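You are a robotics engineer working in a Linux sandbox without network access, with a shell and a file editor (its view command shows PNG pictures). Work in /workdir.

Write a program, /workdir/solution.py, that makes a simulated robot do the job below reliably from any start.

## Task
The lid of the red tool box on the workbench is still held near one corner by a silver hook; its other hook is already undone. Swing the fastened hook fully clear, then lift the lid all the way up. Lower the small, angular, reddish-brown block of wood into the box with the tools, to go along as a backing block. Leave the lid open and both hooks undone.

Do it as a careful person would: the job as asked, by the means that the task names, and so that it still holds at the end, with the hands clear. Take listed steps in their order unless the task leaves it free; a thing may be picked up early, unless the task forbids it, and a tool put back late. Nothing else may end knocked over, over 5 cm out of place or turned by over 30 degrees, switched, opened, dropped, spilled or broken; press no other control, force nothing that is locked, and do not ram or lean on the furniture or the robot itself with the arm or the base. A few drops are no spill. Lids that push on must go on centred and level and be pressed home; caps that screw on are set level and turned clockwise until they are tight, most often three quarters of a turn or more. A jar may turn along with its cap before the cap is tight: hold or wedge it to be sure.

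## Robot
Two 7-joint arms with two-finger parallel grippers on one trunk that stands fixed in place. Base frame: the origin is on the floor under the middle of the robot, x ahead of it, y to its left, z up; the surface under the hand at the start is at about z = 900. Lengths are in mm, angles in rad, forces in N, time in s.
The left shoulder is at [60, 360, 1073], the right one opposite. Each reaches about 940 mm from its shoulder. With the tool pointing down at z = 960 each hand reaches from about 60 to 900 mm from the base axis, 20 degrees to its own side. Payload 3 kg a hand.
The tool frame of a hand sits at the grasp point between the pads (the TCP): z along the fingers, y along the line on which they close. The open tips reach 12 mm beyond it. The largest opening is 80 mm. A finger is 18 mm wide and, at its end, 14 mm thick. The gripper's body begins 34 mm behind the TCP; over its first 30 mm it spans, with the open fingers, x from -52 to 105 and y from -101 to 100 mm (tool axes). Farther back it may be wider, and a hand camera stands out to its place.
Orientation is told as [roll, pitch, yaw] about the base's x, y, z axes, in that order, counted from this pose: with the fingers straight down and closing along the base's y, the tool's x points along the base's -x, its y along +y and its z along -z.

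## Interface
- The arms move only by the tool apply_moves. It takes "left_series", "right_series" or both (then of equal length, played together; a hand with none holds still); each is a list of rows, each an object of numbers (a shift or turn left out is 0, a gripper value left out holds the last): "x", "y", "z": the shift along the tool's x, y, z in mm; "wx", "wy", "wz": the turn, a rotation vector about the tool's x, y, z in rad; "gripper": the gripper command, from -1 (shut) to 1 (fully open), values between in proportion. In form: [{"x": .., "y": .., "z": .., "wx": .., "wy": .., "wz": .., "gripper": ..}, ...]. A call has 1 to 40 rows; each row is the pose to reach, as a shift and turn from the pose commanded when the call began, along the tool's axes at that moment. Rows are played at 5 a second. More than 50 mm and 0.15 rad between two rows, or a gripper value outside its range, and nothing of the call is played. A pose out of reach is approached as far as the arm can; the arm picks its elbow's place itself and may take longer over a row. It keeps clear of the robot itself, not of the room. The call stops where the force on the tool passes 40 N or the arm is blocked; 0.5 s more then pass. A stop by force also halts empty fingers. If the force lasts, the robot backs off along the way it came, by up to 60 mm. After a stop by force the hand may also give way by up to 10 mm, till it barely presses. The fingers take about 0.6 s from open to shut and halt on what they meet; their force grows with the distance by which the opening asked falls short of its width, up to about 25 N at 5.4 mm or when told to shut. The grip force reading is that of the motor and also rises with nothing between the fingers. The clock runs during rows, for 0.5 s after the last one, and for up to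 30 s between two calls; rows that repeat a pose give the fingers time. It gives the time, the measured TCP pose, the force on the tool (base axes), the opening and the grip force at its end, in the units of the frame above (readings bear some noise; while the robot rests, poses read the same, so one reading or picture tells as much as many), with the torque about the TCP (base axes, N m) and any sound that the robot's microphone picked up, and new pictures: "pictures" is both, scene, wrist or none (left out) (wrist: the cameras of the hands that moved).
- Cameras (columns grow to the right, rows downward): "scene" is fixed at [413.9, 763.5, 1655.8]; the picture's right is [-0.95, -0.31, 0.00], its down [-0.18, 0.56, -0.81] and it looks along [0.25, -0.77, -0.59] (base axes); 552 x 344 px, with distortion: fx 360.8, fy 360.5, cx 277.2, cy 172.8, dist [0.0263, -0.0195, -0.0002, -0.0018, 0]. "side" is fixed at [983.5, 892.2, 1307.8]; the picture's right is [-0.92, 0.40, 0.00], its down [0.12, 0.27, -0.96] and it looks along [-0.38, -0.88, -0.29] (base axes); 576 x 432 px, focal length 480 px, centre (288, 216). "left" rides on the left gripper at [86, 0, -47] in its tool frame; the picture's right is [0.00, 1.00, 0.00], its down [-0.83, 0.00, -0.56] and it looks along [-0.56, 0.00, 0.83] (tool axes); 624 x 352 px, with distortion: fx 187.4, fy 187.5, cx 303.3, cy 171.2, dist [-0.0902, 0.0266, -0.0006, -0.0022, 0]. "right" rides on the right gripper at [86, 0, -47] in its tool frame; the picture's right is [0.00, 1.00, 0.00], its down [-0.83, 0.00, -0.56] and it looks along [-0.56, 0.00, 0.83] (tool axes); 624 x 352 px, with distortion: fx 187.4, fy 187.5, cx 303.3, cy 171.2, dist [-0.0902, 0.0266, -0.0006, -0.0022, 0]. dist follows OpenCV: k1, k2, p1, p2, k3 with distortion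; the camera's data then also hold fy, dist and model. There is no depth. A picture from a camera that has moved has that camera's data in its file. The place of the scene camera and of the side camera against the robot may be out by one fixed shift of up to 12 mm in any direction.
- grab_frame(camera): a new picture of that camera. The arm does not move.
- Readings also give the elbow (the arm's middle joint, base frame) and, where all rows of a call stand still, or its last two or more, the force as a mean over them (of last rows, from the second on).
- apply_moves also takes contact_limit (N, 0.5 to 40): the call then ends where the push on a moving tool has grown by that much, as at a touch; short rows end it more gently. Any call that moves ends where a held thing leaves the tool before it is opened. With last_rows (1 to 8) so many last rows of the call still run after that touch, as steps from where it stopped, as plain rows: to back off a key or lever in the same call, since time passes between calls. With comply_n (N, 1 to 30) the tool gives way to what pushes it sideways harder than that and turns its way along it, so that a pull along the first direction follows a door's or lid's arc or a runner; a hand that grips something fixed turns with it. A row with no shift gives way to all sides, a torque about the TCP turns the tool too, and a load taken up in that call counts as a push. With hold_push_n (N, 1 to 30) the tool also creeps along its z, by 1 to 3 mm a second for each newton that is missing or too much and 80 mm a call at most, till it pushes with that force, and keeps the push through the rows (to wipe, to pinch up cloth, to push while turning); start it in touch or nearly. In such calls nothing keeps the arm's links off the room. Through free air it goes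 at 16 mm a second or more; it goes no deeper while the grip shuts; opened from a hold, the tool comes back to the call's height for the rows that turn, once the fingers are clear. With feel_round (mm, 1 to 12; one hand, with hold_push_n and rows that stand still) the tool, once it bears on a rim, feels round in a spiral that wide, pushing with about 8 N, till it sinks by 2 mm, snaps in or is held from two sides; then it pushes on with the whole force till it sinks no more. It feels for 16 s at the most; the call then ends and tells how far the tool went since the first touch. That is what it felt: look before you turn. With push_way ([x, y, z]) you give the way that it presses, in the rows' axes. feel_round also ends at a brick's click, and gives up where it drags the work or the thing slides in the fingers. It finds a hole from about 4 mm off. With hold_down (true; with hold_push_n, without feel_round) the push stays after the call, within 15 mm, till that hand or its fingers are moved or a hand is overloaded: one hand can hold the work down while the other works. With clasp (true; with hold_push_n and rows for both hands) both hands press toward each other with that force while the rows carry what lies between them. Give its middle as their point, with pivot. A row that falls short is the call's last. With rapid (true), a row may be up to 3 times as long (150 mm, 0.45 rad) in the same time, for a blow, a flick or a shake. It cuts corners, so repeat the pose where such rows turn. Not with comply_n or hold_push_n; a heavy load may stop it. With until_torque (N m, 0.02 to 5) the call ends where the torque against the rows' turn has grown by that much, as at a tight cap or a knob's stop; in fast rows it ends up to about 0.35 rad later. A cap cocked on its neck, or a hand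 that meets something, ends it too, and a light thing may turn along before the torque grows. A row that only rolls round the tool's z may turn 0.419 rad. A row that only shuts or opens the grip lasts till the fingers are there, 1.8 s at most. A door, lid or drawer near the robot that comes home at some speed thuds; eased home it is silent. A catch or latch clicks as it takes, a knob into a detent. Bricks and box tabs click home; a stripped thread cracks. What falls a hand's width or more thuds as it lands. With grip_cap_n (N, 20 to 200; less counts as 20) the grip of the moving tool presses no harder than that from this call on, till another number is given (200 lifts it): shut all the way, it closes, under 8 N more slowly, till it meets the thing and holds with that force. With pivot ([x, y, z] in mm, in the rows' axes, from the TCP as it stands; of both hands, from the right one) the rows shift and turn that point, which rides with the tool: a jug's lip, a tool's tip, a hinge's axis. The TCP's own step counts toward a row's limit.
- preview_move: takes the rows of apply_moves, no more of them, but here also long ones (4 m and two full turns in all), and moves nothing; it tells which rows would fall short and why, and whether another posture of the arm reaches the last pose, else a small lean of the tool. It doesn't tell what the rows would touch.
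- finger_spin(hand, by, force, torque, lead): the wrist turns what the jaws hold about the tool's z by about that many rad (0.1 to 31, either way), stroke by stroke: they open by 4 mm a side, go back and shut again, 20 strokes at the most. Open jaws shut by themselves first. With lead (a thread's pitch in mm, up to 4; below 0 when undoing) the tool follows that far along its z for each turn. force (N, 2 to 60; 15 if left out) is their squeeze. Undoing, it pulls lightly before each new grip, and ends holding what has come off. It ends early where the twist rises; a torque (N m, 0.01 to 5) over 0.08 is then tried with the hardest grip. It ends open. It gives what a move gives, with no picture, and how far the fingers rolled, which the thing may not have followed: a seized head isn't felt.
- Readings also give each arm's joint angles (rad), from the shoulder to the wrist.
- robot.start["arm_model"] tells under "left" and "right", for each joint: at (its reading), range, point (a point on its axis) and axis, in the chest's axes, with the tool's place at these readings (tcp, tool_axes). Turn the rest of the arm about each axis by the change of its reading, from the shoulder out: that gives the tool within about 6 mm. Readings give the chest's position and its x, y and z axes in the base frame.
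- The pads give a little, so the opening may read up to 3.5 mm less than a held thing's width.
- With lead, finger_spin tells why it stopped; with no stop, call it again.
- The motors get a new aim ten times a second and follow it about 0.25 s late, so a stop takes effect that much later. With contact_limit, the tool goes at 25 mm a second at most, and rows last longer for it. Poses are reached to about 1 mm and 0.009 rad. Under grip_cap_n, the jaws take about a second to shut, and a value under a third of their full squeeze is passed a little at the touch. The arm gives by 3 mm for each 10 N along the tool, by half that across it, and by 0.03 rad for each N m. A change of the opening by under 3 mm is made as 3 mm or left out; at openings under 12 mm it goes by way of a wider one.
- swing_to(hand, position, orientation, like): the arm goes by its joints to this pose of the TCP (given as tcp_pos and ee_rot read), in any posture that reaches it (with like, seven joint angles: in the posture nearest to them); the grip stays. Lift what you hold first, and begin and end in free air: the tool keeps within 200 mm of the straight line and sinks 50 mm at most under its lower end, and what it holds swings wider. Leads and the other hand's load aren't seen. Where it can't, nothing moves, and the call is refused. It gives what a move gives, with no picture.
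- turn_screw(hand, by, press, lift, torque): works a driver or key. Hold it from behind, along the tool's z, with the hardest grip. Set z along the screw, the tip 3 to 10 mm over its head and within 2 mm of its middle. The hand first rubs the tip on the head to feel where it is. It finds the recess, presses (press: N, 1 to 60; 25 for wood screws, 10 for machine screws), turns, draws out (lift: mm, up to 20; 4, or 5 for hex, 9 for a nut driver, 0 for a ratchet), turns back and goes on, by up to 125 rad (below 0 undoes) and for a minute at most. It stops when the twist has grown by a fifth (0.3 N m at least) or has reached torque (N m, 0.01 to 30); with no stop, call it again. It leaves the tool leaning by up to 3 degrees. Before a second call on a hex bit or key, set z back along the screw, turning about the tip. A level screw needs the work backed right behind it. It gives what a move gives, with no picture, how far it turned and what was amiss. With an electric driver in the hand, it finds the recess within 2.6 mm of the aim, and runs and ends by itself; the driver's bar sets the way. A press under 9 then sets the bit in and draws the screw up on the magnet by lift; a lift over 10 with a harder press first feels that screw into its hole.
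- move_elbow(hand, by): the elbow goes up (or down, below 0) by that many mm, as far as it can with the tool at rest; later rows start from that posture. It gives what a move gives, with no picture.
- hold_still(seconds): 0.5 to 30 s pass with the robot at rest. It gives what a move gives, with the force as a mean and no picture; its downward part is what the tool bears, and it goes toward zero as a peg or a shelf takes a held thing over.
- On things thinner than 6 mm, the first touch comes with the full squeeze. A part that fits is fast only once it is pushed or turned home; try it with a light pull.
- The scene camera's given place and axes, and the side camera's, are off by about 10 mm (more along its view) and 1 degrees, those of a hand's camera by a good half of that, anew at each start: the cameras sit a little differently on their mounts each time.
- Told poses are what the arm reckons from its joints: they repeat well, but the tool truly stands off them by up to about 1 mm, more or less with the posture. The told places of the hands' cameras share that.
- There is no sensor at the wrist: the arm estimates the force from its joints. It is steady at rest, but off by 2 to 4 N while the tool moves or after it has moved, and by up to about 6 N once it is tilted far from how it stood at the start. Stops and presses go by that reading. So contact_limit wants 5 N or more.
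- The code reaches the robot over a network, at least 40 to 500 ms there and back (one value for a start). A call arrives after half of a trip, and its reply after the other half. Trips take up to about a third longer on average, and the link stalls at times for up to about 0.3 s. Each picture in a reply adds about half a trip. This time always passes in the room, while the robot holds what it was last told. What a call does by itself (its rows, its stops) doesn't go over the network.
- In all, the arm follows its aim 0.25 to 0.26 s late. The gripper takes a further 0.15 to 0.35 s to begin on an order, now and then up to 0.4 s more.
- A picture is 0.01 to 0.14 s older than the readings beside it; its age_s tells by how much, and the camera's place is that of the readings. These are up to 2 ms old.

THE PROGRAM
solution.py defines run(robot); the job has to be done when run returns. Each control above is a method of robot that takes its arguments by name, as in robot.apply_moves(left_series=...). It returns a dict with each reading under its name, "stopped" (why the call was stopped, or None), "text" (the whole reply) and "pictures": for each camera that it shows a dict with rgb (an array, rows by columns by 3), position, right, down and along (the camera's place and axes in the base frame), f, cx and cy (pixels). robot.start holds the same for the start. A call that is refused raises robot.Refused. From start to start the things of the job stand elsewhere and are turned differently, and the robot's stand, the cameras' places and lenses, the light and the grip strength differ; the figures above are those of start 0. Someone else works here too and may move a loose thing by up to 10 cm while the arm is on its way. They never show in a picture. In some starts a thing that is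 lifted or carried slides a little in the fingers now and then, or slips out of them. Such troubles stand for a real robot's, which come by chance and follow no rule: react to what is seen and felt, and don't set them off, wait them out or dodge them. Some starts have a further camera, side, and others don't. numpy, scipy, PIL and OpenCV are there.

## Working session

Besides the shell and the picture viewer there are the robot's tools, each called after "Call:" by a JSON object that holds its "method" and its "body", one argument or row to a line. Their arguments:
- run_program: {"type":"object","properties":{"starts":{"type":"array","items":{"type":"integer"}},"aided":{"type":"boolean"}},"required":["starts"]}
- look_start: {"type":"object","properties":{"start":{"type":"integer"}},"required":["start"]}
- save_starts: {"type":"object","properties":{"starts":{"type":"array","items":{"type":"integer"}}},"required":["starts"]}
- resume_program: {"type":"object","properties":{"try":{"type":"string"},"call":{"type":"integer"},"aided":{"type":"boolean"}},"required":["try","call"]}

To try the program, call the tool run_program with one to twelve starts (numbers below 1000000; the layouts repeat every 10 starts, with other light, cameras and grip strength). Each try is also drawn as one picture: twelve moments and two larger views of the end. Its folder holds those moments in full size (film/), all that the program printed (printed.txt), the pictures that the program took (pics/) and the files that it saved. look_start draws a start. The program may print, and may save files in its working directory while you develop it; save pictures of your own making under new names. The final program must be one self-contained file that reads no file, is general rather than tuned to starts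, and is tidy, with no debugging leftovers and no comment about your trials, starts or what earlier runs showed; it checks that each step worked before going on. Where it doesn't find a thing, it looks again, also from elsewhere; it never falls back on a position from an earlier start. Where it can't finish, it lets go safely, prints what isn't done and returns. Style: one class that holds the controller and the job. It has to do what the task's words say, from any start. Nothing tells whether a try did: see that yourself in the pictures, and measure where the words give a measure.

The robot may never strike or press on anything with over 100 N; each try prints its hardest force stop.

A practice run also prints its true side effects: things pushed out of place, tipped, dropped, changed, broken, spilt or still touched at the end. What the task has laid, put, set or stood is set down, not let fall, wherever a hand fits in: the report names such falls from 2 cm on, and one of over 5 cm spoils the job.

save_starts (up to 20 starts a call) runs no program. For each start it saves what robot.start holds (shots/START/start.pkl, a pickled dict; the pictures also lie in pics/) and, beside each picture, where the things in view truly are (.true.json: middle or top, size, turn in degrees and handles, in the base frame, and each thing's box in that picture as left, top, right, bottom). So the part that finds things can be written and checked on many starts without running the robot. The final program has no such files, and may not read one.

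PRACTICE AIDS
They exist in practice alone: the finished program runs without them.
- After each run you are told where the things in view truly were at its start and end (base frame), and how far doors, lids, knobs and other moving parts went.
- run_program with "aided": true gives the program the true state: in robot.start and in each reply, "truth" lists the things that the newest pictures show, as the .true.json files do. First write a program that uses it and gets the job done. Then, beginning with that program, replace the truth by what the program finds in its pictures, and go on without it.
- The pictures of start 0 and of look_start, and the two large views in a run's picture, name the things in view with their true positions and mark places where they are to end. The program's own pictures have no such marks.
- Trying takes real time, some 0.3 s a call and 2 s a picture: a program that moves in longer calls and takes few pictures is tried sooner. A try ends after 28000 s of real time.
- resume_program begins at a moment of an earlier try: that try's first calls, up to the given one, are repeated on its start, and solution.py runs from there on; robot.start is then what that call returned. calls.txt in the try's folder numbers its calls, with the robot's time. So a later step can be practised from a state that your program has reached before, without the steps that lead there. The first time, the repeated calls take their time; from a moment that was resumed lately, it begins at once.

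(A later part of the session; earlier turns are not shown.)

```bash
cd /workdir; wc -l src/* dev/*; cat src/a_geo.py src/c_vis.py
```

```text
  135 src/a_geo.py
  166 src/c_vis.py
   57 src/d_fit.py
   87 src/d_plan.py
  435 src/e_job.py
   14 dev/aid.py
   66 dev/base.py
    1 dev/blk.pkl
   39 dev/blk.py
   11 dev/build.sh
   15 dev/col.py
   12 dev/crop.py
   53 dev/dbg.py
   10 dev/e1.py
   13 dev/e2.py
   27 dev/e3.py
   11 dev/e4.py
   30 dev/e5.py
    1 dev/geo.pkl
  100 dev/geo.py
   13 dev/inn.py
   42 dev/kin.py
   40 dev/lib.py
   11 dev/mont.py
   70 dev/shape.py
   23 dev/t1.py
   10 dev/t2.py
   10 dev/t3.py
   17 dev/t4.py
   14 dev/t5.py
   13 dev/t6.py
   12 dev/x1.py
 1558 total
"""Undo the tool box's hook, open its lid and set the wooden block inside.

Lengths are in mm, angles in degrees and poses are 4 x 4 matrices. The box frame lies on the
bench under the middle of the box, with x from the hooks to the hinge, y to the left and z up.
"""
import itertools
import math
from types import SimpleNamespace

import cv2
import numpy as np
from scipy import ndimage
from scipy.optimize import least_squares, minimize
from scipy.spatial import ConvexHull
from scipy.spatial.transform import Rotation

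X, Y, Z = np.eye(3)
inv, norm = np.linalg.inv, np.linalg.norm


# ---------------------------------------------------------------- geometry

def shift(x, y, z):
    pose = np.eye(4)
    pose[:3, 3] = x, y, z
    return pose


def turn(vector):
    """The turn by a rotation vector in degrees."""
    pose = np.eye(4)
    pose[:3, :3] = cv2.Rodrigues(np.radians(np.asarray(vector, float)))[0]
    return pose


def turn_of(pose):
    return np.degrees(Rotation.from_matrix(pose[:3, :3]).as_rotvec())


def nudge(values):
    """The pose of six values: a shift and a rotation vector."""
    return shift(*values[:3]) @ turn(values[3:6])


def moved(pose, points):
    return np.asarray(points, float) @ pose[:3, :3].T + pose[:3, 3]


def gap(one, other):
    """Distance and angle between two poses."""
    return norm(one[:3, 3] - other[:3, 3]), norm(turn_of(inv(one) @ other))


def aim(point, heading=0, pitch=0, tip=(0, 0, 0)):
    """Tool pose with its point `tip` at `point`, pitched from straight down toward `heading`."""
    return (shift(*point) @ turn(Z * heading) @ turn(Y * (180 - pitch))
            @ shift(*-np.asarray(tip, float)))


def cuboid(low, high):
    return np.array(list(itertools.product(*zip(low, high))), float)


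def casing(half_x, half_y, rings, radius=6.5):
    """Points on a box with rounded corners; each ring is a height and how far it is set in."""
    return np.array([(x * (half_x - radius + (radius - inset) * math.cos(angle)),
                      y * (half_y - radius + (radius - inset) * math.sin(angle)), z)
                     for x, y in itertools.product((-1, 1), repeat=2)
                     for angle in np.radians((0, 45, 90)) for z, inset in rings])


def pin(front, back, radius):
    """Points on the two ends of a cylinder along x."""
    angles = np.linspace(0, 2 * math.pi, 16, endpoint=False)
    return np.array([(x, radius * math.cos(a), radius * math.sin(a))
                     for x in (front, back) for a in angles])


def lattice(*spans):
    """All points of a grid, from one list of values for each axis."""
    return np.stack(np.meshgrid(*spans, indexing='ij'), -1).astype(float)


# ---------------------------------------------------------------- the robot and the things

HANDS = ('left', 'right')
BENCH_Z = 900
WRIST = (88, 207)
FULL_STRETCH = 712
FINGER_CORNER = (-9, 0, 12)
FINGER_END = (0, 0, 9.5)
HAND = np.vstack([
    lattice(np.linspace(-52, 105, 8), np.linspace(-101, 101, 9), np.linspace(-114, -34, 9)).reshape(-1, 3),
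    lattice((-9, 9), (-56, 56), (-20, -4, 12)).reshape(-1, 3)])

BODY = casing(112.5, 179.8, [(0.8, 3.5), (1.8, 1), (4.3, 0), (116, 0)])
LID = casing(113.4, 181, [(116, 0), (152.7, 0), (154.7, 0.8), (155.5, 2.8)])
HINGE = shift(115, 0, 115)
LID_OPEN = 105
HOOK_YS = (-100, 100)
HOOK_Z, HOOK_OPEN = 90, 80
HOOK = [pin(-122.4, -113, 8), cuboid((-121, -13.2, -6.3), (-120, -5.4, 51.3)),
        cuboid((-121, -13.2, 44.8), (-120, 9.4, 51.3))]
FRONT_X, PEG_Z = -113, 130
INSIDE = np.array([110, 177])
FLOOR_Z, RIM_Z = 4, 115

BLOCK_TOP = np.array([(x, y, 61) for x, y in [
    (-47.5, 23.2), (5, 28.8), (8, 27.4), (44.3, 10.8), (47, -11), (33.4, -27.8), (8, -26.3),
    (-5.8, -25.5), (-20, -17.5), (-30, -9.5), (-38, -1), (-44, 8.5), (-46.5, 16)]])
BLOCK_UNDERSIDE = np.array([(x, y, max(0, (x - 8) / 0.88)) for x, y, _ in BLOCK_TOP])
BLOCK = np.vstack([BLOCK_TOP, BLOCK_UNDERSIDE])
BLOCK_MIDDLE = np.array([-4, 2, 34])


def lid_pose(angle):
    return HINGE @ turn(Y * angle) @ inv(HINGE)


def box_solids(lid_angle=0):
    return [BODY, moved(lid_pose(lid_angle), LID)]


def hook_solids(y, angle):
    return [moved(shift(0, y, HOOK_Z) @ turn(X * angle), solid) for solid in HOOK]


def hand_solids(opening):
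    """The parts of a hand that its own camera sees, with a margin, in the tool frame."""
    inner = opening / 2 - 1
    finger = np.vstack([cuboid((-12, inner, -10), (12, inner + 19, 15)),
                        cuboid((-14, inner, -40), (16, inner + 34, -30))])
    return [finger, finger * (1, -1, 1), cuboid((-30, -105, -60), (30, 105, -31))]


# ---------------------------------------------------------------- pictures

def redness(rgb):
    """High on red paint and low on wood, orange, steel and grey, whatever the brightness."""
    red, green, blue = np.moveaxis(rgb, -1, 0)
    return (red - green - np.maximum(green - blue, 0)) / (red + green + blue + 30)


def project(view, points):
    """Pixels of points in the camera's frame."""
    x, y = np.moveaxis(points[..., :2] / np.maximum(points[..., 2:], 1), -1, 0)
    k1, k2, p1, p2, k3 = view.dist
    r2 = np.minimum(x * x + y * y, 1.4 * ((view.centre / view.focal) ** 2).sum())
    gain = 1 + r2 * (k1 + r2 * (k2 + r2 * k3))
    bent = np.stack([x * gain + 2 * p1 * x * y + p2 * (r2 + 2 * x * x),
                     y * gain + 2 * p2 * x * y + p1 * (r2 + 2 * y * y)], -1)
    return bent * view.focal + view.centre


def cast(view, pixels, height):
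    """Where the rays through these pixels meet a level plane."""
    lens = np.array([[view.focal[0], 0, view.centre[0]], [0, view.focal[1], view.centre[1]], Z])
    flat = cv2.undistortPoints(np.asarray(pixels, float).reshape(-1, 1, 2), lens, view.dist)[:, 0]
    rays = np.column_stack([flat, np.ones(len(flat))]) @ view.pose[:3, :3].T
    return view.pose[:3, 3] + rays * (height - view.pose[2, 3]) / np.minimum(rays[:, 2:], -1e-3)


def sample(image, pixels, outside=0):
    """Values of a picture, of one or three channels, between its pixels."""
    if image.ndim == 3:
        return np.stack([sample(image[..., c], pixels, outside) for c in range(3)], -1)
    return ndimage.map_coordinates(image, [pixels[..., 1], pixels[..., 0]], float, 1, cval=outside)


def rim(view, pose, solid, spacing, near=12):
    """Points along the outline of a convex solid at `pose`, their pixels and outward normals."""
    to_camera = inv(view.pose) @ pose
    depth = moved(to_camera, solid)[:, 2]
    ahead = depth > near
    if not ahead.any():
        return np.zeros((0, 3)), np.zeros((0, 2)), np.zeros((0, 2))
    share = ((depth[ahead, None] - near) / (depth[ahead, None] - depth[~ahead]))[..., None]
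    cut = solid[ahead, None] * (1 - share) + solid[~ahead] * share
    solid = np.vstack([solid[ahead], cut.reshape(-1, 3)])
    seen = moved(to_camera, solid)
    flat = seen[:, :2] / seen[:, 2:]
    order = cv2.convexHull(flat.astype(np.float32), returnPoints=False).ravel()
    order = np.append(order, order[0])
    way = np.append(0, np.cumsum(norm(np.diff(flat[order], axis=0), axis=1)))
    count = int(np.clip(way[-1] * view.focal[0] / spacing, 8, 2000))
    place = np.interp((np.arange(count) + 0.5) / count * way[-1], way, np.arange(len(way)))
    first, second = order[place.astype(int)], order[place.astype(int) + 1]
    near_part, far_part = place % 1 * seen[first, 2], (1 - place % 1) * seen[second, 2]
    edges = solid[second] - solid[first]
    points = solid[first] + edges * (near_part / (near_part + far_part))[:, None]
    pixels = project(view, moved(to_camera, points))
    along = project(view, moved(to_camera, points + 1e-3 * edges)) - pixels
    return points, pixels, along[:, ::-1] * (1, -1) / (norm(along, axis=1, keepdims=True) + 1e-12)


def cover(view, pose, solids):
    """Mask of the pixels that these solids cover."""
    mask = np.zeros(view.rgb.shape[:2], np.uint8)
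    for solid in solids:
        pixels = rim(view, pose, solid, 3)[1]
        if len(pixels):
            cv2.fillPoly(mask, [np.round(pixels.clip(-9999, 9999) * 16).astype(np.int32)], 1, shift=4)
    return mask > 0


def outline(view, pose, solids, spacing):
    """Like rim, for the visible outline of several solids together."""
    points, pixels, normals = map(np.vstack, zip(*(rim(view, pose, s, spacing) for s in solids)))
    keep = sample(view.clear, pixels) > 0.99
    if len(solids) > 1:
        keep &= sample(cover(view, pose, solids), pixels + 2.5 * normals) < 0.5
    return points[keep], pixels[keep], normals[keep]


def edge_offsets(view, pixels, normals):
    """Sub-pixel offsets along the normals at which the colours of the two sides are half mixed."""
    colours = sample(view.rgb, pixels[:, None] + normals[:, None] * np.linspace(-2.5, 2.5, 21)[:, None])
    inner, outer = colours[:, :2].mean(1, keepdims=True), colours[:, -2:].mean(1, keepdims=True)
    mix = ((colours - inner) * (outer - inner)).sum(-1) / (((outer - inner) ** 2).sum(-1) + 1e-6)
    return (0.5 - mix.clip(0, 1).mean(1)) * 5.25


def paint_edges(view, pose, solids, reach, red_inside=True):
    """Points on the outline of solids, each with the border of red paint found within reach."""
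    points, pixels, normals = outline(view, pose, solids, 5 if red_inside else 3)
    steps = np.arange(-reach, reach + 0.1, 0.5)
    line = pixels[:, None] + normals[:, None] * steps[:, None]
    drop = sample(view.red, line - 1.5 * normals[:, None]) - sample(view.red, line + 1.5 * normals[:, None])
    drop *= sample(view.clear, line) * (1 if red_inside else -1)
    found = pixels + normals * steps[drop.argmax(1), None]
    found += normals * edge_offsets(view, found, normals)[:, None]
    keep = drop.max(1) > 0.07
    return points[keep], found[keep], normals[keep]


def misses(view, pose, edges, mount=np.eye(4)):
    """How many pixels the model's outline lies outside the edges that were found."""
    points, found, normals = edges
    return ((project(view, moved(inv(view.pose @ mount) @ pose, points)) - found) * normals).sum(1)


def paint_overlap(views, pose, solids):
    """From 0 to 1, how well the solids at this pose agree with the red in the pictures."""
    both = either = 0
    for view in views:
        model = cover(view, pose, solids) & view.clear
        weight = 1 / (view.paint.sum() + 2000)
        both += (model & view.paint).sum() * weight
        either += (model | view.paint).sum() * weight
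    return both / max(either, 1e-9)


def climb(score, start, steps, rounds=80):
    """The nearby values with the highest score, and that score."""
    simplex = np.vstack([start, start + np.diag(steps)])
    best = minimize(lambda values: -score(values), start, method='Nelder-Mead',
                    options=dict(initial_simplex=simplex, maxfev=rounds, xatol=0.3, fatol=1))
    return best.x, -best.fun


def on_bench(values):
    return shift(values[0], values[1], BENCH_Z) @ turn(Z * values[2])


def search_box(views, lid_angle=0):
    """Rough pose of the box from the red in the pictures, and how well it agrees with them."""
    solids = box_solids(lid_angle)
    def score(values):
        return paint_overlap(views, on_bench(values), solids)

    seeds = []
    for view in views:
        if view.paint.sum() > 500:
            middle = np.median(cast(view, np.argwhere(view.paint)[::20, ::-1], BENCH_Z + 120), axis=0)
            seeds += [np.array([*middle[:2], heading]) for heading in range(-180, 180, 20)]
    if not seeds:
        return None, 0
    found = [climb(score, seed, (25, 25, 10), 120) for seed in sorted(seeds, key=score)[-4:]]
    values, agreement = max(found, key=lambda pair: pair[1])
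    return on_bench(values), agreement


def hook_angle(views, box, y):
    """The angle of one hook, and from 0 to 1 how much of it shows as bare steel at that angle."""
    views = [view for view in views if moved(inv(box), view.pose[:3, 3])[0] < -170]
    arm = np.vstack([lattice([-121], [-9.5], np.arange(12, 49, 3)).reshape(-1, 3),
                     lattice([-121], np.arange(-6, 8, 3), [48]).reshape(-1, 3)])
    angles = np.arange(-16, 100, 2)
    shares = np.zeros(len(angles))
    total = 1e-9
    for view in views:
        points = np.stack([moved(box @ shift(0, y, HOOK_Z) @ turn(X * a), arm) for a in angles])
        pixels = project(view, moved(inv(view.pose), points))
        if sample(view.clear, pixels).mean() > 0.9:
            red = sample(view.red, pixels)
            weight = norm(pixels[0, 0] - pixels[-1, -1]) ** 2
            shares += weight * (1 - red / max(np.median(red), 0.1)).clip(0, 1).mean(1)
            total += weight
    return np.average(angles, weights=(shares - 0.7 * shares.max()).clip(1e-9)), shares.max() / total
```

```bash
cd /workdir; cat src/d_fit.py src/d_plan.py
```

```text
def box_edges(view, box, reach, hooks, lid_angle=0):
    """Edges of the box in one picture, with those of the hooks where they show large."""
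    edges = [paint_edges(view, box, box_solids(lid_angle), reach)]
    eye = moved(inv(box), view.pose[:3, 3])
    for y, angle in hooks.items():
        if reach <= 6 and eye[0] < -170 and norm(eye - (-120, y, HOOK_Z)) < 220:
            edges.append(paint_edges(view, box, hook_solids(y, angle), min(reach, 3), False))
    return tuple(map(np.vstack, zip(*edges)))


def calibrate(views, box, hooks, reaches):
    """Fit the box and how each camera sits on its mount.

    Gives the box's pose, the mounts and, for each picture, the share of edges that fit.
    """
    cameras = sorted({view.camera for view in views})
    spread = [50, 50, 0.2, 10]
    for camera in cameras:
        spread += [5, 5, 8, 0.4, 0.4, 0.4, 0.2] if camera in HANDS else [10, 10, 16, 1, 1, 1, 0.2]
    values = np.zeros(len(spread))

    def model(values):
        settings = dict(zip(cameras, values[4:].reshape(-1, 7)))
        return (box @ nudge([*values[:3], 0, 0, values[3]]),
                {camera: nudge(s) for camera, s in settings.items()},
                {camera: s[6] for camera, s in settings.items()})

    def errors(values):
        pose, mounts, bloom = model(values)
        return [misses(view, pose, found, inv(view.pose) @ view.told @ mounts[view.camera])
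                + bloom[view.camera] for view, found in zip(views, edges)]

    for reach in reaches:
        edges = [box_edges(view, model(values)[0], reach, hooks) for view in views]
        values = least_squares(lambda v: np.concatenate([*errors(v), v / spread]), values,
                               loss='soft_l1', f_scale=max(0.4, reach / 8), max_nfev=8).x
        pose, mounts, _ = model(values)
        for view in views:
            view.pose = view.told @ mounts[view.camera]
    return pose, mounts, [np.sum(abs(miss) < 1.2) / (len(miss) + 5) for miss in errors(values)]


def refine(views, pose, edges_at, freedoms, reaches):
    """Fit a pose to edges; `freedoms` are the spreads allowed to the six values of a nudge."""
    start, values = pose, np.zeros(6)
    for reach in reaches:
        edges = [edges_at(view, pose, reach) for view in views]

        def errors(values):
            pose = start @ nudge(values * freedoms)
            return np.concatenate([values] + [misses(v, pose, e) for v, e in zip(views, edges)])

        values = least_squares(errors, values, loss='soft_l1', f_scale=max(0.5, reach / 8), max_nfev=12).x
        pose = start @ nudge(values * freedoms)
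    return pose, int(np.sum(abs(errors(values)[6:]) < 1.2))


# ---------------------------------------------------------------- holding and placing the block

def foot_of(block):
    """The unturned frame under the block's middle, level with its lowest point."""
    return shift(*moved(block, BLOCK_MIDDLE)[:2], moved(block, BLOCK)[:, 2].min())


def depth_inside(planes, points, way):
    """How far a convex solid reaches from each point along `way`, and the face that is met."""
    slope = planes[:, :3] @ way
    facing = planes[slope > 1e-6]
    depths = -(points @ facing[:, :3].T + facing[:, 3]) / slope[slope > 1e-6]
    return depths.min(-1), facing[depths.argmin(-1), :3]


def grips_on(shape):
    """Grips from above on two opposite faces, as tool poses in the frame of the shape's foot."""
    planes = ConvexHull(shape).equations
    grips = []
    for heading in range(0, 360, 5):
        way = turn(Z * heading)[:3, 1]
        options = []
        for offset, depth in itertools.product((0, -4, 4, -9, 9), (15, 22)):
            point = np.cross(way, Z) * offset + Z * (shape[:, 2].max() - depth)
            (ahead, first), (behind, second) = (depth_inside(planes, point, w) for w in (way, -way))
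            slant = math.degrees(math.acos(min(first @ way, -second @ way, 1)))
            if slant < 24 and 25 < ahead + behind < 66:
                cost = (slant / 14) ** 2 + (offset / 9) ** 2 + (depth - 15) / 14
                options.append((cost, ahead + behind, tuple(point + way * (ahead - behind) / 2)))
        if options:
            cost, width, point = min(options)
            for pitch in range(-25, 26, 5):
                tool = aim(point, heading, pitch)
                rise = depth_inside(planes, moved(tool, [(-28, 0, 0), (28, 0, 0)]), -tool[:3, 2])[0]
                if rise.max() < 31 and moved(tool, HAND)[:, 2].min() > 15:
                    grips.append(SimpleNamespace(tool=tool, heading=heading, width=width,
                                                 cost=cost + (pitch / 25) ** 2))
    return grips


def underside(shape):
    """Points under the low parts of a shape, and weights that are highest where it stands."""
    planes = ConvexHull(shape).equations
    points = lattice(np.arange(-56, 57, 4), np.arange(-56, 57, 4), np.arange(1, 25, 3)).reshape(-1, 8, 3)
    weights = (points @ planes[:, :3].T + planes[:, 3] < 0).all(-1).sum(1) ** 2
    return points[weights > 0, 0], weights[weights > 0] / weights.sum()


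def places_in_box(shape, under, weights, grip, tools):
    """Places for a held shape on the box's floor, as costs and poses of its foot in the box frame.

    `tools` maps what lies on the floor, one cell to the mm.
    """
    places = []
    for heading in (0, 90, 180, 270):
        turned = shift(0, 0, FLOOR_Z) @ turn(Z * (heading - grip.heading))
        hand = moved(turned @ grip.tool, HAND)
        bulk = np.vstack([hand[hand[:, 2] < RIM_Z + 12], moved(turned, shape)])[:, :2]
        first, last = -INSIDE - bulk.min(0), INSIDE - bulk.max(0)
        if (last - first).min() < 10 or hand[:-12, 2].min() < 42:
            continue
        spots = lattice(*(np.linspace(a + 4, b - 4, int((b - a) / 3)) for a, b in zip(first, last))).reshape(-1, 2)
        cells = np.round(spots[:, None] + moved(turned, under)[:, :2] + INSIDE).astype(int)
        room = np.minimum(spots - first, last - spots)
        costs = 200 * tools[cells[..., 0], cells[..., 1]] @ weights + ((9 - room).clip(0) ** 2).sum(1) / 25
        for part in (spots[:, 1] < 0, spots[:, 1] >= 0):
            best = np.flatnonzero(part)[costs[part].argmin()]
            places.append((costs[best], shift(*spots[best], 0) @ turned))
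    return places


def room_to_box(box, points):
    """The least distance of these points from the outside of the open box and of its lid."""
    def outside(points, low, high):
        return norm(np.maximum(np.maximum(low - points, points - high), 0), axis=1).min()

    return min(outside(moved(inv(box), points), np.array([-124, -181, -99]), np.array([116, 181, RIM_Z])),
               outside(moved(inv(box @ lid_pose(LID_OPEN)), points), LID.min(0) - 11 * X, LID.max(0)))


def level_map(view, pose, points):
    """Colours at points given in the frame `pose`, and which of the points are in the picture."""
    seen = moved(inv(view.pose) @ pose, points)
    pixels = project(view, seen)
    return sample(view.rgb, pixels), (sample(view.clear, pixels) > 0.99) & (seen[..., 2] > 0), pixels
```

```bash
cd /workdir; cat src/e_job.py
```

```text
# ---------------------------------------------------------------- the job

class ToolBoxJob:
    """Works the two arms; a step that can't be done raises RuntimeError with the reason."""

    def __init__(self, robot):
        self.robot = robot
        self.now = dict(robot.start)
        self.mounts = {}
        self.box = None
        self.hooks = {}
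        self.lid_angle = 0
        self.shoulder, self.wrist_middle, self.home = {}, {}, {}
        for hand in HANDS:
            arm = robot.start['arm_model'][hand]
            self.shoulder[hand] = np.add(self.now['chest position'], arm['point'][0])
            sense = -np.sign(np.dot(arm['axis'][6], arm['tool_axes'][2]))
            self.wrist_middle[hand] = sense * math.degrees(np.mean(arm['range'][6]))
            self.home[hand] = aim(self.shoulder[hand] + (270, 0, 260))

    # ------------------------------------------------------------ moving

    def tool(self, hand):
        rotation = Rotation.from_euler('xyz', self.now[hand + '_ee_rot']).as_rotvec()
        return shift(*self.now[hand + '_tcp_pos']) @ turn(np.degrees(rotation)) @ turn(Y * 180)

    def azimuth(self, hand, point):
        away = np.subtract(point[:2], self.shoulder[hand][:2])
        return math.degrees(math.atan2(away[1], away[0]))

    def roll(self, hand, tool):
        """How far the wrist is rolled from the middle of its range at this pose."""
        heading = math.degrees(math.atan2(-tool[0, 1], tool[1, 1]))
        return (heading - self.azimuth(hand, tool[:3, 3]) - self.wrist_middle[hand] + 180) % 360 - 180

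    def stretch(self, hand, tool):
        """The distance from the shoulder to the wrist at this pose."""
        x, y, z = (self.shoulder[hand] - tool[:3, 3]) @ tool[:3, :3]
        return math.hypot(math.hypot(x, y) - WRIST[0], z + WRIST[1])

    def strain(self, hand, *tools):
        """A cost that grows toward the ends of the arm's range and is endless beyond them."""
        stretch = [self.stretch(hand, tool) for tool in tools]
        roll = max(abs(self.roll(hand, tool)) for tool in tools)
        if max(stretch) > FULL_STRETCH or min(stretch) < 280 or roll > 152:
            return math.inf
        return (max(0, (max(stretch) - FULL_STRETCH + 20) / 14, (420 - min(stretch)) / 70) ** 2
                + max(0, (roll - 125) / 27) ** 2)

    def drawn_in(self, hand, tool, stretch=FULL_STRETCH - 4):
        """The pose, shifted level toward the shoulder as far as the arm needs it."""
        step = turn(Z * self.azimuth(hand, tool[:3, 3]))[:3, 0] * -2
        for _ in range(200):
            if self.stretch(hand, tool) <= stretch:
                break
            tool = shift(*step) @ tool
        return tool

    def path(self, hand, start, poses, step):
        """Poses at most `step` apart through the given ones, turning the way the wrist allows."""
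        path = []
        for end in poses:
            swing = (self.roll(hand, end) + self.azimuth(hand, end[:3, 3])
                     - self.roll(hand, start) - self.azimuth(hand, start[:3, 3]))
            tilt = turn_of(inv(start) @ turn(Z * -swing) @ end)
            way = end[:3, 3] - start[:3, 3]
            count = math.ceil(max(norm(way) / step, (abs(swing) + norm(tilt)) / min(7.5, step / 3), 1e-3))
            for share in np.arange(1, count + 1) / count:
                pose = turn(Z * swing * share) @ start @ turn(tilt * share)
                pose[:3, 3] = start[:3, 3] + way * share
                path.append(pose)
            start = end
        return path

    def play(self, hand, path, opening=None, **options):
        """Play the poses as rows; true if nothing stopped them."""
        start = self.tool(hand)
        for first in range(0, len(path), 40):
            rows = []
            for pose in path[first:first + 40]:
                local = inv(start) @ pose
                values = [*local[:3, 3], *np.radians(turn_of(local))]
                rows.append(dict(zip(('x', 'y', 'z', 'wx', 'wy', 'wz'), map(float, values))))
                if opening is not None:
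                    rows[-1]['gripper'] = float(np.clip(opening / 40 - 1, -1, 1))
            self.now.update(self.robot.apply_moves(**{hand + '_series': rows}, **options))
            if self.now['stopped']:
                return False
            start = pose
        return True

    def move(self, hand, *poses, step=20, **options):
        """Go in straight lines through the poses; true if nothing stopped the hand."""
        return self.play(hand, self.path(hand, self.tool(hand), poses, step), **options)

    def travel(self, hand, *poses, step=35, **options):
        """Go through free air, as near to the poses as the arm reaches."""
        path = [self.drawn_in(hand, pose) for pose in self.path(hand, self.tool(hand), poses, step)]
        return self.play(hand, path + path[-1:], **options)

    def touch(self, hand, pose, way):
        """Creep along `way` till the hand meets something, which is expected at `pose`.

        Gives how far past that pose the hand got. An early stop counts only if it comes twice.
        """
        past = -math.inf
        for _ in range(4):
            self.move(hand, shift(*way * 6) @ pose, step=1.5, contact_limit=5)
            before, past = past, (self.tool(hand)[:3, 3] - pose[:3, 3]) @ way
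            if past > -1.5 or past - before < 0.8:
                break
        return past

    def set_fingers(self, hand, opening):
        self.play(hand, [self.tool(hand)], opening)
        return self.now[hand + '_opening']

    def park(self, hand):
        """Lift the hand clear of everything and bring it back in front of its shoulder."""
        tool, home = self.tool(hand), self.home[hand]
        if gap(tool, home)[0] > 5:
            self.travel(hand, shift(0, 0, max(0, home[2, 3] - 60 - tool[2, 3])) @ tool, home)

    # ------------------------------------------------------------ seeing

    def view(self, camera, picture):
        rgb = picture['rgb'].astype(np.float32)
        told = shift(*picture['position'])
        axes = np.column_stack([picture['right'], picture['down'], picture['along']])
        told[:3, :3] = Rotation.from_matrix(axes).as_matrix()
        view = SimpleNamespace(
            camera=camera, rgb=rgb, told=told, pose=told @ self.mounts.get(camera, np.eye(4)),
            focal=np.array([picture['f'], picture.get('fy', picture['f'])]),
            centre=np.array([picture['cx'], picture['cy']]) - 0.5,
            dist=np.array(picture.get('dist', np.zeros(5)), float),
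            red=cv2.GaussianBlur(redness(rgb), (0, 0), 0.7),
            clear=np.pad(np.ones(np.subtract(rgb.shape[:2], 8), bool), 4))
        if camera in HANDS:
            view.clear &= ~cover(view, self.tool(camera), hand_solids(self.now[camera + '_opening']))
        view.paint = (view.red > 0.1) & view.clear
        return view

    def look(self, camera):
        reply = self.robot.grab_frame(camera=camera)
        self.now.update(reply)
        return self.view(camera, reply['pictures'][camera])

    def look_around(self):
        return [self.look(camera) for camera in self.robot.start['pictures'] if camera not in HANDS]

    def look_at(self, hand, point, heading, pitch, distance):
        """A picture of the point from the hand's camera, taken about that far from it."""
        ahead = np.array([86, 0, -47]) + distance * np.array([-0.45, 0, 0.89])
        self.travel(hand, self.drawn_in(hand, aim(point, heading, pitch, ahead), FULL_STRETCH - 15))
        return self.look(hand)

    # ------------------------------------------------------------ the box

    def box_heading(self):
        return turn_of(self.box)[2]

    def find_box(self, views):
        """Find the box roughly, looking again from other places if need be."""
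        for hand, heading in [(None, 0), ('right', 30), ('left', -30), ('right', -10), ('left', 10)]:
            if hand:
                self.travel(hand, shift(150, 0, 0) @ self.home[hand] @ turn(Z * -heading) @ turn(Y * -10))
                views = [self.look(hand)]
                self.park(hand)
                views += self.look_around()
            box, agreement = search_box(views, self.lid_angle)
            if agreement > 0.6:
                if not self.lid_angle and box[:2, 0] @ box[:2, 3] < 0:
                    box = box @ turn(Z * 180)
                self.box = box
                return
        raise RuntimeError('the tool box was not found')

    def survey(self):
        """Look at the shut box from several sides, to measure it, its hooks and the cameras."""
        stations = {'left': [(-60, 0, 380), (-30, 40, 380), (5, 25, 340), (45, 5, 380)],
                    'right': [(85, -5, 380), (45, 25, 380), (0, 0, 360), (10, 45, 320)]}
        self.find_box([self.view(*item) for item in self.robot.start['pictures'].items()])
        for _ in range(4):
            views = []
            for hand, other in (HANDS, HANDS[::-1]):
                self.park(other)
                if hand == 'right':
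                    views += self.look_around()
                views += [self.look_at(hand, moved(self.box, (0, 0, 100)), self.box_heading() + heading, pitch, far)
                          for heading, pitch, far in stations[hand]]
            box, mounts, shares = calibrate(views, self.box, {}, (24, 12, 6, 3))
            hooks = {y: hook_angle(views, box, y) for y in HOOK_YS}
            if min(share for view, share in zip(views, shares) if view.camera in HANDS) > 0.5:
                if min(seen for _, seen in hooks.values()) < 0.5:
                    raise RuntimeError('the hooks of the tool box were not found')
                self.hooks = {y: angle for y, (angle, _) in hooks.items()}
                self.box, self.mounts, _ = calibrate(views, box, self.hooks, (3, 2))
                return
            self.find_box([self.look('right')] + self.look_around())
        raise RuntimeError('the pictures of the tool box do not agree')

    def follow_box(self, view):
        """Measure the box anew in a picture; true if it stands where it was thought to."""
        def edges_at(view, pose, reach):
            return box_edges(view, pose, reach, self.hooks, self.lid_angle)

        box, _ = refine([view], self.box, edges_at, np.array([5, 5, 0, 0, 0, 1]), (8, 4, 2))
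        distance, angle = gap(box, self.box)
        self.box = box
        return distance < 2.5 and angle < 1

    def stand_before(self, hand, local, opening):
        """Bring the tool to a pose in the box frame and make sure that the box is still there."""
        for _ in range(4):
            self.travel(hand, self.box @ local, opening=opening)
            if self.follow_box(self.look(hand)):
                return
        raise RuntimeError('the tool box does not stand still')

    def feel_front(self, hand, local):
        """Touch the box's front, as expected at this pose in its frame, and correct its place."""
        self.move(hand, self.box @ shift(-7, 0, 0) @ local, step=5, contact_limit=8)
        past = self.touch(hand, self.box @ local, self.box[:3, 0])
        if abs(past) < 5:
            self.box = self.box @ shift(past, 0, 0)
        return abs(past) < 5

    def undo_hook(self, y, hand='right'):
        """Push the hook's shank sideways and then down with the corner of the shut fingers."""
        def corner(out, side, z):
            return aim((FRONT_X - out, y + side, z), 0, 50, FINGER_CORNER)

        for _ in range(5):
            self.stand_before(hand, corner(37, 15, 112), 0)
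            if self.feel_front(hand, corner(0, 15, 112)):
                sweep = [(15, 112), (-16, 112), (-25, 103)]
                self.move(hand, *(self.box @ corner(3, *point) for point in sweep), step=3, contact_limit=12)
                self.move(hand, self.box @ corner(3, -25, 92), step=1.5, contact_limit=7)
            self.travel(hand, shift(*self.box[:3, 0] * -25) @ self.tool(hand), self.box @ corner(45, 0, 165), step=20)
            angle, seen = hook_angle([self.look(hand)], self.box, y)
            if seen > 0.5:
                self.hooks[y] = angle
            if self.hooks[y] > HOOK_OPEN - 5:
                return
        raise RuntimeError('a hook did not swing clear')

    def open_lid(self, hand='right'):
        """Pinch the peg that the hook held and carry it round the hinge."""
        y = HOOK_YS[0]

        def pinch(angle, pitch, out=1.5):
            slant = math.radians(pitch + angle - 90)
            out += 9 * max(abs(math.sin(slant)), 0.5) + 2.2
            return lid_pose(angle) @ aim((FRONT_X - out, y, PEG_Z), 0, pitch + angle, FINGER_END)

        for attempt in range(4):
            self.stand_before(hand, pinch(0, 60, 30), 24)
            if not self.feel_front(hand, pinch(0, 60, 0)):
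                continue
            self.move(hand, self.box @ pinch(0, 60))
            if 4 < self.set_fingers(hand, 0) < 10:
                top = LID_OPEN - 1
                last = next((pitch for pitch in range(15, 45, 5)
                             if self.stretch(hand, self.box @ pinch(top, pitch)) < FULL_STRETCH - 15), 45)
                self.play(hand, [self.box @ pinch(top * share, 60 + (last - 60) * share)
                                 for share in (1 - np.cos(np.linspace(0, math.pi, 41)[1:])) / 2])
            self.set_fingers(hand, 24)
            self.travel(hand, self.tool(hand) @ shift(0, 0, -40), step=20)
            self.travel(hand, self.box @ aim((-130, -60, 400), 0, 5), opening=80)
            view = self.look(hand)
            self.lid_angle = max(range(0, LID_OPEN + 1, 5),
                                 key=lambda angle: paint_overlap([view], self.box, box_solids(angle)))
            if self.lid_angle == LID_OPEN:
                self.follow_box(view)
                return
        raise RuntimeError('the lid did not come all the way up')

    def map_tools(self, hand='right'):
        """Which cells of the box's floor, one to the mm, are taken by something."""
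        view = self.look_at(hand, moved(self.box, (0, 0, FLOOR_Z)), self.box_heading(), -15, 340)
        cells = lattice(*(np.arange(-half, half + 1) for half in INSIDE), [FLOOR_Z + 4])[:, :, 0]
        colours, seen, _ = level_map(view, self.box, cells)
        red, green, blue = np.moveaxis(colours, -1, 0)
        paint, yellow = redness(colours), (green - blue) / np.maximum(red - blue, 20)
        taken = (paint < 0.3 * np.median(paint)) | (yellow > np.median(yellow) + 0.22)
        return ndimage.binary_opening(seen & taken).astype(float)

    def free_spots(self, hand='left'):
        """Costs and places of bare patches of the bench beside the box."""
        middle = moved(self.box, (-200, 120, 0))
        view = self.look_at(hand, middle, self.azimuth(hand, middle), -10, 430)
        cells = lattice(np.arange(-480, 200, 4), np.arange(-300, 500, 4), [0])[:, :, 0]
        colours, seen, pixels = level_map(view, self.box, cells)
        seen &= sample(cover(view, self.box, box_solids(self.lid_angle)), pixels) == 0
        red, green, blue = np.moveaxis(colours, -1, 0)
        beside = seen & (abs(cells[..., :2]) < (160, 230)).all(-1)
        bare = (seen & (red > 0.6 * np.percentile(red[beside], 75)) & (red > green - 10)
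                & (red > blue - 12) & (redness(colours) < 0.04))
        room = 4 * ndimage.distance_transform_edt(np.pad(bare, 1))[1:-1, 1:-1]
        return [(max(0, (100 - space) / 35) ** 2, moved(self.box, cell))
                for space, cell in zip(room[::5, ::5].ravel(), cells[::5, ::5].reshape(-1, 3)) if space > 55]

    # ------------------------------------------------------------ the block

    def in_box(self, block):
        middle = moved(inv(self.box) @ block, BLOCK_MIDDLE)
        return (abs(middle[:2]) < INSIDE).all() and middle[2] < RIM_Z

    def bench_cost(self, hand, tool):
        """The cost of working at this pose on the bench beside the box."""
        cost = self.strain(hand, tool, tool @ shift(0, 0, -45))
        if cost < math.inf:
            room = room_to_box(self.box, moved(tool, HAND))
            cost += max(0, (45 - room) / 25) ** 2 if room > 18 else math.inf
        return cost

    def plan(self, block, tools, spots, detour):
        """The next carry: into the box, or to a bare spot from which the block goes in better."""
        foot = foot_of(block)
        shape = moved(inv(foot) @ block, BLOCK)
        grips = grips_on(shape)
        under, weights = underside(shape)
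        picks, endings = [], []
        for grip in grips:
            places = places_in_box(shape, under, weights, grip, tools)
            for hand in HANDS:
                picks.append((grip.cost + self.bench_cost(hand, foot @ grip.tool), hand, grip))
                for cost, place in places:
                    tool = self.box @ place @ grip.tool
                    cost += self.strain(hand, tool, shift(0, 0, RIM_Z + 20) @ tool)
                    endings.append((cost, hand, grip, self.box @ place))
        picks, endings = (sorted((o for o in options if o[0] < math.inf), key=lambda o: o[0] + o[2].cost * (options is endings))
                          for options in (picks, endings))
        plans = [(cost + more, hand, grip, place) for cost, hand, grip in picks
                 for more, other, same, place in endings if other == hand and same is grip]
        spots = sorted(((cost + norm(point - foot[:3, 3]) / 400, point) for cost, point in spots), key=lambda s: s[0])
        for (cost, point), angle in itertools.product(spots[:60], range(0, 360, 20)):
            if picks and endings and cost + detour + picks[0][0] < min([p[0] for p in plans], default=math.inf):
                place = shift(*point) @ turn(Z * angle)
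                cost += detour + min(more + grip.cost + self.bench_cost(hand, place @ grip.tool)
                                     for more, hand, grip, _ in endings[:12])
                if cost < math.inf:
                    plans += [(cost + more + self.bench_cost(hand, place @ grip.tool), hand, grip, place)
                              for more, hand, grip in picks[:6]]
        cost, hand, grip, place = min(plans, key=lambda p: p[0], default=(math.inf, None, None, None))
        if cost == math.inf:
            raise RuntimeError('no hand can take the block from where it lies')
        return SimpleNamespace(hand=hand, width=grip.width, cost=cost, held=inv(foot @ grip.tool) @ block,
                               target=place @ inv(foot) @ block)

    def pick(self, block, plan):
        """Take the block and lift it a little; true if it is in the hand."""
        hand = plan.hand
        self.park(HANDS[hand == 'left'])
        for back in (90, 45):
            above = block @ inv(plan.held) @ shift(0, 0, -back)
            if back == 90:
                self.travel(hand, shift(0, 0, 70) @ above, opening=80)
            self.travel(hand, above, step=20)
            block = self.follow_block(self.look(hand), block)
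            if block is None:
                return False
        tool = block @ inv(plan.held)
        if self.move(hand, tool, step=5, contact_limit=7) and abs(self.set_fingers(hand, 0) - plan.width) < 8:
            return True
        self.set_fingers(hand, 80)
        self.move(hand, self.tool(hand) @ shift(0, 0, -60))
        return False

    def holds(self, plan):
        return self.now[plan.hand + '_opening'] > plan.width - 15

    def carry(self, plan):
        """Bring the block over its place; true if it is still in the hand."""
        hand = plan.hand
        start, end = self.tool(hand), plan.target @ inv(plan.held)
        bulk = np.vstack([HAND, moved(plan.held, BLOCK)])
        entry = shift(*self.box[:3, 0] * -50) if self.in_box(plan.target) else np.eye(4)
        for height in (50, 80, 110, RIM_Z + 25):
            up = shift(0, 0, height)
            route = [up @ start, up @ entry @ end, up @ end]
            path = [self.drawn_in(hand, pose) for pose in self.path(hand, route[0], route[1:], 20)]
            if min(room_to_box(self.box, moved(pose, bulk)) for pose in path) > 20:
                break
        self.travel(hand, route[0], step=15)
        self.look(hand)
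        if self.holds(plan):
            self.travel(hand, *route[1:], step=25)
        return self.holds(plan)

    def set_down(self, plan):
        """Lower the block till it stands, let go and draw the hand straight up."""
        hand = plan.hand
        self.look(hand)
        tool = plan.target @ inv(plan.held)
        self.move(hand, shift(0, 0, 8) @ tool, step=5, contact_limit=7)
        self.look(hand)
        self.touch(hand, tool, -Z)
        block = self.tool(hand) @ plan.held
        self.set_fingers(hand, plan.width + 18)
        self.look(hand)
        self.travel(hand, shift(0, 0, 110) @ self.tool(hand), step=15)
        self.look(hand)
        return block

    def stow_block(self):
        tools = self.map_tools()
        self.park('right')
        spots = self.free_spots()
        block = None
        for attempt in range(10):
            block = self.find_block(block)
            if self.in_box(block):
                return
            plan = self.plan(block, tools, spots, 3 + 2 * attempt)
            if self.pick(block, plan) and self.carry(plan):
                block = self.set_down(plan)
        raise RuntimeError('the block could not be brought into the box')

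    def run(self):
        try:
            self.survey()
            for y in HOOK_YS:
                if self.hooks[y] < HOOK_OPEN - 10:
                    self.undo_hook(y)
            self.open_lid()
            self.stow_block()
        except RuntimeError as trouble:
            print('Not done:', trouble)
        for hand in HANDS:
            self.park(hand)


def run(robot):
    ToolBoxJob(robot).run()
```

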